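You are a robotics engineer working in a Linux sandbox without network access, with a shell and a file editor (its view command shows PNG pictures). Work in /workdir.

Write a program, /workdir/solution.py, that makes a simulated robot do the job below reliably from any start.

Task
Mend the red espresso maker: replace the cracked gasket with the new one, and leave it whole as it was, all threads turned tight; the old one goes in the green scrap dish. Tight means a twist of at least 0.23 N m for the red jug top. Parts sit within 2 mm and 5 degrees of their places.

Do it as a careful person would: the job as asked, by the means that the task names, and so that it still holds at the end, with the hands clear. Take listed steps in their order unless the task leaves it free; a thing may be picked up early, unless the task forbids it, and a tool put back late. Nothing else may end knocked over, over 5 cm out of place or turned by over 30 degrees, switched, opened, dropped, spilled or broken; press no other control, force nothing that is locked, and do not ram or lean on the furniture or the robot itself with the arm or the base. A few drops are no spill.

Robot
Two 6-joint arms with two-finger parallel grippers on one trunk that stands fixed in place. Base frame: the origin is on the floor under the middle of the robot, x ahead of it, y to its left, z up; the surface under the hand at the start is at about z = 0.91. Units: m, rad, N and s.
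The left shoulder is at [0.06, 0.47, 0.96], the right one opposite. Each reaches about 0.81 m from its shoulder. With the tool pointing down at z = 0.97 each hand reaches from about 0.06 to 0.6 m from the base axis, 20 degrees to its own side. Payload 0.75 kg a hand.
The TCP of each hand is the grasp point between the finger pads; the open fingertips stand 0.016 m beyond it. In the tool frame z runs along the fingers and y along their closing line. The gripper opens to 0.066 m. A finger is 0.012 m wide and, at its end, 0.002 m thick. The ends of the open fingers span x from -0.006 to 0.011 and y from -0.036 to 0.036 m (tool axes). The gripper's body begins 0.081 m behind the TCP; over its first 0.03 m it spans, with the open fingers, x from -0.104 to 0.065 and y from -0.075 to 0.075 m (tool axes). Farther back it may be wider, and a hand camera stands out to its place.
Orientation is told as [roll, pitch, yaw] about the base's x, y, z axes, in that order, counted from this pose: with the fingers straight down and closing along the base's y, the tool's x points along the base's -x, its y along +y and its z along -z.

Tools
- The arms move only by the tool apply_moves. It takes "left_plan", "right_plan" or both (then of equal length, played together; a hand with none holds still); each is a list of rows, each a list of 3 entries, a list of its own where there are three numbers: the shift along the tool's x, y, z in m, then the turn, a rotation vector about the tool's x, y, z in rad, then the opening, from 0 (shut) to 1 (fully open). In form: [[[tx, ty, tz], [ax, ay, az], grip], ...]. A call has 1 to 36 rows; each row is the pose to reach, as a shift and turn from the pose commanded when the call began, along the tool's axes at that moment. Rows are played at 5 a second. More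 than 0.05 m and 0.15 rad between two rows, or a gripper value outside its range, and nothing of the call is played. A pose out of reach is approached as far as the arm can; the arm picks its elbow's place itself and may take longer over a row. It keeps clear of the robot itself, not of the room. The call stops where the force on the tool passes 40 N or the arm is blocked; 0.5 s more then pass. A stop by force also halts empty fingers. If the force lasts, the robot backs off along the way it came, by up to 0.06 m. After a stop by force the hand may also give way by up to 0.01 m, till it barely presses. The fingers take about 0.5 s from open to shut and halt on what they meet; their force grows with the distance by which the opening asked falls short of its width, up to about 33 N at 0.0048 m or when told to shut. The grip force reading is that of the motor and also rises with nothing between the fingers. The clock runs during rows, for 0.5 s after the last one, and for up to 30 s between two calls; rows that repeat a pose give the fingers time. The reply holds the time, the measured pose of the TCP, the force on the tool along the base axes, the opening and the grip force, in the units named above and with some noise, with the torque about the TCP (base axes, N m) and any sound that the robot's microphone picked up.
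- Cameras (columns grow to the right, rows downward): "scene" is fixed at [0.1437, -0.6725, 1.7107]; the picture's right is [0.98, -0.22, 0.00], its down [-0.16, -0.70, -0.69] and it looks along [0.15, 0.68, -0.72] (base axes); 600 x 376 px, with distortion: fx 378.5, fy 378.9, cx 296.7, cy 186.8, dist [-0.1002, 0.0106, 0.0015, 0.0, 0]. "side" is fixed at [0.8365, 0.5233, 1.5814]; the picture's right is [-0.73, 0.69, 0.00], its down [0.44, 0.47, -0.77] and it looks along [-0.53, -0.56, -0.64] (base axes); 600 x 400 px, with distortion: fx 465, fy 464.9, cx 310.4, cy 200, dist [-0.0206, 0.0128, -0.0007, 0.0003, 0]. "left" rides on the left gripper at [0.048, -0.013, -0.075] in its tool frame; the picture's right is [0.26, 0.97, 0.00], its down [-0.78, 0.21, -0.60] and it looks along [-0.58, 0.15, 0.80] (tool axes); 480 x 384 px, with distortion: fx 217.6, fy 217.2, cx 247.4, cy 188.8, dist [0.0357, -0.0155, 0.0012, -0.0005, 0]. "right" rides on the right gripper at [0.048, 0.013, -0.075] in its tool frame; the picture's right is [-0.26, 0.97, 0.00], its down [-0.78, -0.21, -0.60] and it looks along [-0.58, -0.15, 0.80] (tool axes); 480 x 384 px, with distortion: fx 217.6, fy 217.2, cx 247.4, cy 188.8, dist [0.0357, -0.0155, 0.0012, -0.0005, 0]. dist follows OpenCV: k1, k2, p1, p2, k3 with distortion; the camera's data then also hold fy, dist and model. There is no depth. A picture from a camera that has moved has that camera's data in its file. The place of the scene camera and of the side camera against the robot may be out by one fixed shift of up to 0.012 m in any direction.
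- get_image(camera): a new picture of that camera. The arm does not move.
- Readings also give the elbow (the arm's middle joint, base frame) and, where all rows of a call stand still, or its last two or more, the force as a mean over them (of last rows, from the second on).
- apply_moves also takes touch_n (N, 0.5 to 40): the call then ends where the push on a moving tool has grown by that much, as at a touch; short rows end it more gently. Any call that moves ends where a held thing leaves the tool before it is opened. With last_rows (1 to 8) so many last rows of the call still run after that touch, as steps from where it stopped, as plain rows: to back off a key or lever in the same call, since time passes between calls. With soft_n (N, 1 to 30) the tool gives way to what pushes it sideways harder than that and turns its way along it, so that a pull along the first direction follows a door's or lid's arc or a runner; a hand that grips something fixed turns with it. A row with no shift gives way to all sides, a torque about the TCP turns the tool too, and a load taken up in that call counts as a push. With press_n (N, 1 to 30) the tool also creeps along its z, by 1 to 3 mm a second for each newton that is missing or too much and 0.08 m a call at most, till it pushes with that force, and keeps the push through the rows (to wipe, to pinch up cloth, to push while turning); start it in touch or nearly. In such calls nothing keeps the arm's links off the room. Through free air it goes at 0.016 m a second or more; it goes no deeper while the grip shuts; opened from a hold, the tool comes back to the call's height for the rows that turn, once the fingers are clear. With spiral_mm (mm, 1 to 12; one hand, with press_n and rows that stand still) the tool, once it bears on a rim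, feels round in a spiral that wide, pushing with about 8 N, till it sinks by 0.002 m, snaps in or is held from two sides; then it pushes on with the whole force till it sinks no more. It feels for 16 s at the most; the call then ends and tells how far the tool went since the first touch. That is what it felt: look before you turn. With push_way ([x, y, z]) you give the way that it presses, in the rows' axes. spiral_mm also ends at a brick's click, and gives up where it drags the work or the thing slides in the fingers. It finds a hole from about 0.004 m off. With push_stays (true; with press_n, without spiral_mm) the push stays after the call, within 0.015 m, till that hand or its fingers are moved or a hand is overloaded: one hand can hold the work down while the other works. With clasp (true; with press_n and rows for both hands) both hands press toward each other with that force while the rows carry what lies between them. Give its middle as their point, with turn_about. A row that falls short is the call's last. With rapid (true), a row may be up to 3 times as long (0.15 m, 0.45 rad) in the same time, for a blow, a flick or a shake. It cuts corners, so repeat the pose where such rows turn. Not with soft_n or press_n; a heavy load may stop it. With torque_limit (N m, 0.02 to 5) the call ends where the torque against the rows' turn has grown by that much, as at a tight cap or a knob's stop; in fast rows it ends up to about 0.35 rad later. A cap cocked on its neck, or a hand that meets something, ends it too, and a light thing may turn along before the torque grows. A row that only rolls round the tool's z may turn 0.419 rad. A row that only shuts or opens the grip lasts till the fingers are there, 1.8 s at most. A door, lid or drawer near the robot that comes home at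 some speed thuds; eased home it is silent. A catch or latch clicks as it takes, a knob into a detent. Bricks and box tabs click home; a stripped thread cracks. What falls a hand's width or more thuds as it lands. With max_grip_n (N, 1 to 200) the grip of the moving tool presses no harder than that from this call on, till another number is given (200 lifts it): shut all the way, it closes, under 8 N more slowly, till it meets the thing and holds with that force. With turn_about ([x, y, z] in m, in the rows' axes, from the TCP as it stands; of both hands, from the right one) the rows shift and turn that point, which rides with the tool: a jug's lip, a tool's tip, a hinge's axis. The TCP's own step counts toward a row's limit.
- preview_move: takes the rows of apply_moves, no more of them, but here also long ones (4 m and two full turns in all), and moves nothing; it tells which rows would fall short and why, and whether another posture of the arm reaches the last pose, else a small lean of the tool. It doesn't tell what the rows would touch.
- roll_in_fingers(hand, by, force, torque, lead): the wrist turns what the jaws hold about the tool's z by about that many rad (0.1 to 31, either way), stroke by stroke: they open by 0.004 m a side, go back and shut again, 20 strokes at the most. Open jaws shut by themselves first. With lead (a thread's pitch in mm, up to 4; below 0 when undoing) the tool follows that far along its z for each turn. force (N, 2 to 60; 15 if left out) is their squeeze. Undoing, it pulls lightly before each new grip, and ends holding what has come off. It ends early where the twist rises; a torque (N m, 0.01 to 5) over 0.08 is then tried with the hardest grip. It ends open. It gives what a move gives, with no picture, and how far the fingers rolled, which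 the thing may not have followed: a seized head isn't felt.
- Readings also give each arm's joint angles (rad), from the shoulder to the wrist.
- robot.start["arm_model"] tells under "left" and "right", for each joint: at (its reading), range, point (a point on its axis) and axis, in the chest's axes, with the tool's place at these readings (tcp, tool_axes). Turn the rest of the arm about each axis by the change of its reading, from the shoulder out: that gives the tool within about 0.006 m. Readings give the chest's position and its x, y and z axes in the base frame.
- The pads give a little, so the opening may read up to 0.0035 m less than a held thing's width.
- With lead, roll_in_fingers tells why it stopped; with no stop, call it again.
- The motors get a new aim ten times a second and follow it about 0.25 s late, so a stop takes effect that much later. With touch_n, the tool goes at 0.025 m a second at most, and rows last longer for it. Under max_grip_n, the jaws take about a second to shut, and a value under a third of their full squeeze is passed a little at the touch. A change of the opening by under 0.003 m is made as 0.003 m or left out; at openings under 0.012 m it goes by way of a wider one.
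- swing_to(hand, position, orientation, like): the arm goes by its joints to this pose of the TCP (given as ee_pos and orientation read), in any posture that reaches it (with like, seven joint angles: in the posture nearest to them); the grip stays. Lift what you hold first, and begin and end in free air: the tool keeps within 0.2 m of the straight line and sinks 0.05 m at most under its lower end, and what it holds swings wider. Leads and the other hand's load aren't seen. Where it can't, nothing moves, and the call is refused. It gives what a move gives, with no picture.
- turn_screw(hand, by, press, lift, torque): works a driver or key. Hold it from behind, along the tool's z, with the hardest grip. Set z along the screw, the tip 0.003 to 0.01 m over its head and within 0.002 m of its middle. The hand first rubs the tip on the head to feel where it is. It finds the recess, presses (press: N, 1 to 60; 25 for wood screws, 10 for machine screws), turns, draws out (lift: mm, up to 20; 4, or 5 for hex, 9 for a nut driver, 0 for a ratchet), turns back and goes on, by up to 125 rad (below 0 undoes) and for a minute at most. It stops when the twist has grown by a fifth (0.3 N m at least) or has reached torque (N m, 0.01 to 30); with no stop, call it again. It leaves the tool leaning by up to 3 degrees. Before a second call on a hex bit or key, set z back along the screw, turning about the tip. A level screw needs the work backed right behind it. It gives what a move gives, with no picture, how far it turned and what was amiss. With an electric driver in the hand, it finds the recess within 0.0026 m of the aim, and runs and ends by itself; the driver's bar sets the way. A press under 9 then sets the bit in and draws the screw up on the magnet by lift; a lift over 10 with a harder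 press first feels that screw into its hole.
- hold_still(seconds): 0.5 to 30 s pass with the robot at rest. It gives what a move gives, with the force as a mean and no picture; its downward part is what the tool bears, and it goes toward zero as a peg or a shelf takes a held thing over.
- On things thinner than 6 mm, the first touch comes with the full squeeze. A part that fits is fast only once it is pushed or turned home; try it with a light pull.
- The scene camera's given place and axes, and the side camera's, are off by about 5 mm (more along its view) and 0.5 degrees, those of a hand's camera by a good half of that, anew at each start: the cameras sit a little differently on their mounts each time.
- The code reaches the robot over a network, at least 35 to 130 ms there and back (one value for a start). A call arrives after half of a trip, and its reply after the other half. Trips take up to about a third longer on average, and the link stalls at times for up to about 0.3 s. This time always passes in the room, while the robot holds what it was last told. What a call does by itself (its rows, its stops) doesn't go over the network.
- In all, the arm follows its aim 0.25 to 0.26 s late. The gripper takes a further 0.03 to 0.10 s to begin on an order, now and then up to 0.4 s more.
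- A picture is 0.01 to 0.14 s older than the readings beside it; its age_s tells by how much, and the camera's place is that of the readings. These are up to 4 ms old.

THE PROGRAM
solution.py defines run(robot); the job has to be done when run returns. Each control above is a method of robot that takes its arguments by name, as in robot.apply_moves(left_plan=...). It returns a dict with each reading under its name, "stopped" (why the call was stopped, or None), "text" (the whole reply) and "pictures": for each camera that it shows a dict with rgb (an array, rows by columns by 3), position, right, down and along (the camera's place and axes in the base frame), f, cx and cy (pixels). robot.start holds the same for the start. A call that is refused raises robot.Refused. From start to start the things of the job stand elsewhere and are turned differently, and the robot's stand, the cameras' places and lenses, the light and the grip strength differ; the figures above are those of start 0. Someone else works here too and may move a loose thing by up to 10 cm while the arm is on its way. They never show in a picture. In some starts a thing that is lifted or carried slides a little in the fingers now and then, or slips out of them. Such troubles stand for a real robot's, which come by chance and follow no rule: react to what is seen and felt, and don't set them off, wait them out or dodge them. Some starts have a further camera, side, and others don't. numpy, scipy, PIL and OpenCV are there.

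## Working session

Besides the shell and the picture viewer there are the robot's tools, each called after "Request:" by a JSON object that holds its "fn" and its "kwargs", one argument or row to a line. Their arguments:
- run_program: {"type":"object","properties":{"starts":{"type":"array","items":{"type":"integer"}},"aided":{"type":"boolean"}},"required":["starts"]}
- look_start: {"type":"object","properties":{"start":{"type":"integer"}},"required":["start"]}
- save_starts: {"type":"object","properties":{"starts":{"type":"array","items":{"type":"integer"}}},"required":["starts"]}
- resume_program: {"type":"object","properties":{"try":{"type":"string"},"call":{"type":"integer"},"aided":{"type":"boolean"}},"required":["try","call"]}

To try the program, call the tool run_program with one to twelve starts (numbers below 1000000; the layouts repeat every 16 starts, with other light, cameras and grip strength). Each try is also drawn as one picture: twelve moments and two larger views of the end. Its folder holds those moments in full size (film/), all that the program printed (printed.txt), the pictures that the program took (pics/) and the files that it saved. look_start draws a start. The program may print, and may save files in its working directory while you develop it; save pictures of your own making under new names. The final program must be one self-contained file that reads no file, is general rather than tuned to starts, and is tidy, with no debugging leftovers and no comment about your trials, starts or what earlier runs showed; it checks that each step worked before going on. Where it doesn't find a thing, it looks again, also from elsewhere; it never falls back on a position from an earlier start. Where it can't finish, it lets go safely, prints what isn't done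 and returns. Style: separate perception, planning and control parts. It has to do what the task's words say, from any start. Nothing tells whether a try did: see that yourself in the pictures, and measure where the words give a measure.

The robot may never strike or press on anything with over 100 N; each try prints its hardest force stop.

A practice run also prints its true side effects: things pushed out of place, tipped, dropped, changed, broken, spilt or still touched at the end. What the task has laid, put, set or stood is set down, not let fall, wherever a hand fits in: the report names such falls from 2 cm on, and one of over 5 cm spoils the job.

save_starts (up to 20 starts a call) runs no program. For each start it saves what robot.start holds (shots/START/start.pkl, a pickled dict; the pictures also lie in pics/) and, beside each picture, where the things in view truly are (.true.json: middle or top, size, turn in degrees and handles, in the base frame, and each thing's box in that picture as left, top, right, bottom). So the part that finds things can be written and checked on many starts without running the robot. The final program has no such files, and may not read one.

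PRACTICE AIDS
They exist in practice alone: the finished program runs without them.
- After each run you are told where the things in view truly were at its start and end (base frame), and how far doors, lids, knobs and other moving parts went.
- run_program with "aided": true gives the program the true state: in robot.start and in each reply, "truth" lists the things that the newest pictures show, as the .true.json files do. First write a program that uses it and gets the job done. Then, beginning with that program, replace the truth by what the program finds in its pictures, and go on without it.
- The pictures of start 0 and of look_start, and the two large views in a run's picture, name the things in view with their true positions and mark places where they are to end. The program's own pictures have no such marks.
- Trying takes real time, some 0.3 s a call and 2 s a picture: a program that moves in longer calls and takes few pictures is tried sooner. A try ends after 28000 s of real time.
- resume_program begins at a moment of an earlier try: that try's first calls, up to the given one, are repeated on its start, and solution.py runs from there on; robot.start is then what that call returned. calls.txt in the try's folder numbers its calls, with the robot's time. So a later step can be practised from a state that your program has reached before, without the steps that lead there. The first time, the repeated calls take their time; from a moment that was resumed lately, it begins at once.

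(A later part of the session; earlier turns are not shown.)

View /workdir/pics/a.png

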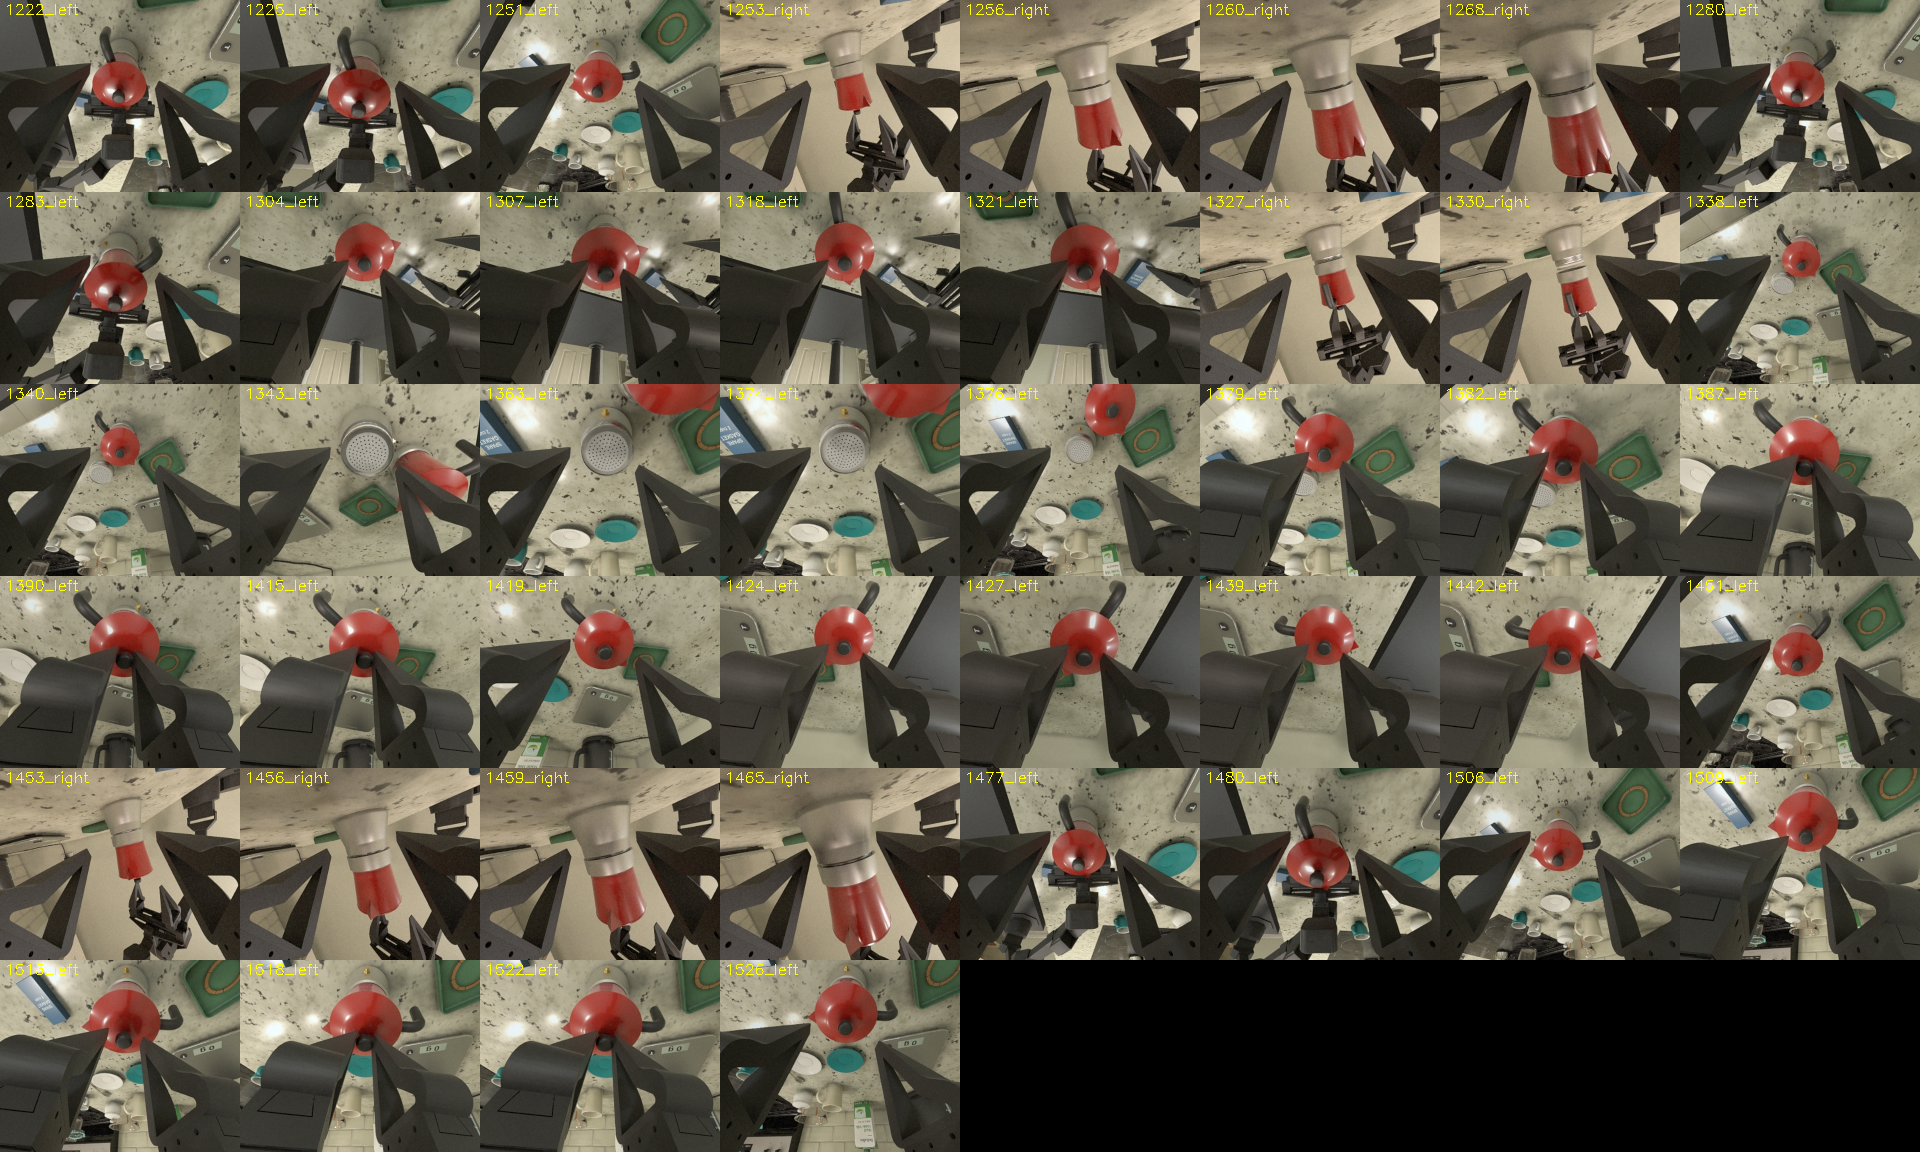

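View /workdir/pics/b.png

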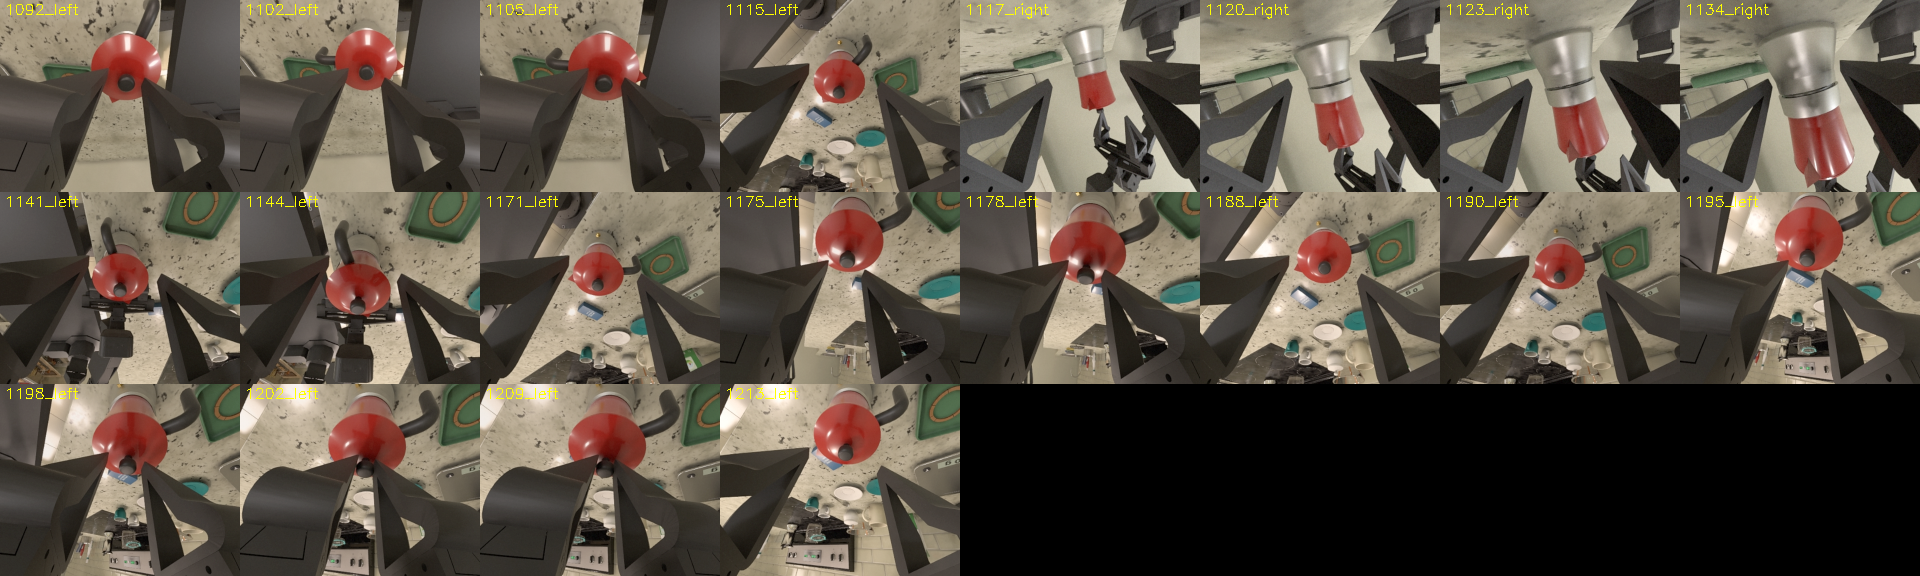

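```bash
cd /workdir; cmp solution.py runs/059_start119/solution.py && echo "identical to the tested file"; sed -n 1,32p solution.py; echo ...; grep -n -E "^\s*#|  # " solution.py | grep -v -- "-----" | cut -c1-170; echo; grep -n -i -E "print\(|truth|aided|debug|trial|todo|imread|imwrite|np\.load|np\.save|sleep" solution.py | cut -c1-170
```

```text
identical to the tested file
"""Replaces the gasket of the red espresso maker.

Perception: the hand cameras are located against a map of the counter's speckles, and models of the things are fitted
to their pictures. Planning: grips, carries and the two-handed setup are chosen from the arms' kinematics. Control: each
step moves, looks whether it worked, and takes its work up again after a setback.
"""

import math
from collections import namedtuple
from contextlib import contextmanager, suppress
from itertools import product

import cv2
import numpy as np
from scipy.ndimage import map_coordinates
from scipy.optimize import least_squares
from scipy.spatial.transform import Rotation

HANDS = ("left", "right")
UP = np.array([0.0, 0.0, 1.0])
COUNTER = 0.91
FULL_OPENING = 0.066
TOOL_DOWN = np.diag([-1.0, 1.0, -1.0])


class Trouble(Exception):
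    """A step did not work and could not be made good."""


class Setback(Trouble):
    """A step did not work, but may be tried again."""

...
41:# Geometry
159:# Perception: pictures, and where they were taken from
309:    # Stages of a search: reach and half the patch's side in map steps, tolerance in m, blur.
433:# Straight edges of a finger in tool axes, y counted outward from its tip's inner face: from, to, samples.
479:# Perception: the things of the job
482:# The espresso maker's measures. The jug's frame lies where the boiler's foot is while the two are screwed together,
483:# with x toward the handle.
491:# A fallen jug's frame lies on the counter under its knob, with x away from its collar. In it: the jug's tilt, its pose,
492:# and the place under its middle.
673:# The filter plate and the funnel's floor have rings of holes. The plate's frame lies in its perforated floor.
757:# A gasket's frame lies in its upper face. Its rims, as the camera sees them: radius, height, and whether the wall at
758:# that rim faces the camera.
848:# Coloured blocks: colour, length, width, height.
876:# The boiler's frame lies in its foot, with x where the handle points when the jug is tight. The valve is on its y.
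911:# Perception: what is known of the whole scene
914:# Upright cylinders that cover each thing, in its own frame: x, bottom, top, radius.
926:# Heights of the floors that things are laid on, and of each part's frame in its seat on the boiler.
959:        self.twist = 0.0  # How far the jug is unscrewed from tight; None while it is off.
961:        self.lined_up = False  # Whether the parts on the boiler are centred, and nothing has come near them since.
962:        self.home = None  # Where the boiler stood when the pot was first touched.
963:        self.fallen = None  # How the jug lies if it has fallen over; its place is then where it is to stand.
965:        self.front = None  # The x of the counter's front edge.
967:    # What follows from the places
1018:    # Changes
1057:    # Looking
1167:# Planning: the arms' kinematics
1305:# Planning: room for the hands
1308:# Balls that cover a hand, in tool axes: x, y, z, radius. A finger's y counts from its inner face.
1365:# Planning: the grips
1376:# How a thing is handled: the opening to come with, how far the fingertips reach below a flat thing's frame, the
1377:# squeeze, the least and most that the jaws may then read, the heights of the first and last look on the way in, that
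1378:# of the last look over its seat, that from which it is let go, the tool's pitches to choose from, and the slack on
1379:# each of the tool's axes.
1439:# The edge on which the jug or the whole pot is tipped up: its radius, and how far it is below the knob.
1470:# Where the left hand looks from, as x, y, yaw: for the survey, whose last is its rest, and for things not yet found.
1490:# Planning: who does what, and where
1493:# The tool's pose is place @ grip, from the thing's present place to the target.
1495:# The worker turns the jug from above while the helper, pointing along the way, holds the boiler. The valve then has
1496:# to lie beyond the helper's fingertips, and the handle may sweep only so far to either side.
1756:# Control: one arm
1797:    # What is known about the arm
1864:    # Moves
1994:# Control: fetching things and laying them down
2010:        self.held = None  # The carry that is under way.
2016:    # Empty hands
2070:    # Gripping
2141:    # Carrying
2302:# Control: the job
2334:    # Finding the things
2409:    # Two hands at the pot
2537:    # The parts
2651:    # Going through the steps

2630:        print(f"The jug is turned with {torques[-1]:.2f} N m, to {math.degrees(world.twist):.0f} degrees from where it was.")
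2642:                print("It does not feel sealed, so the pot is opened again.")
2644:        print("Not done: the jug is turned as far as it goes, but it does not feel sealed.")
2660:                print(f"Setback: {setback}.")
2683:        print(f"Stopped, as {trouble}. Not done: {'; '.join(what for what, _ in steps)}.")
```

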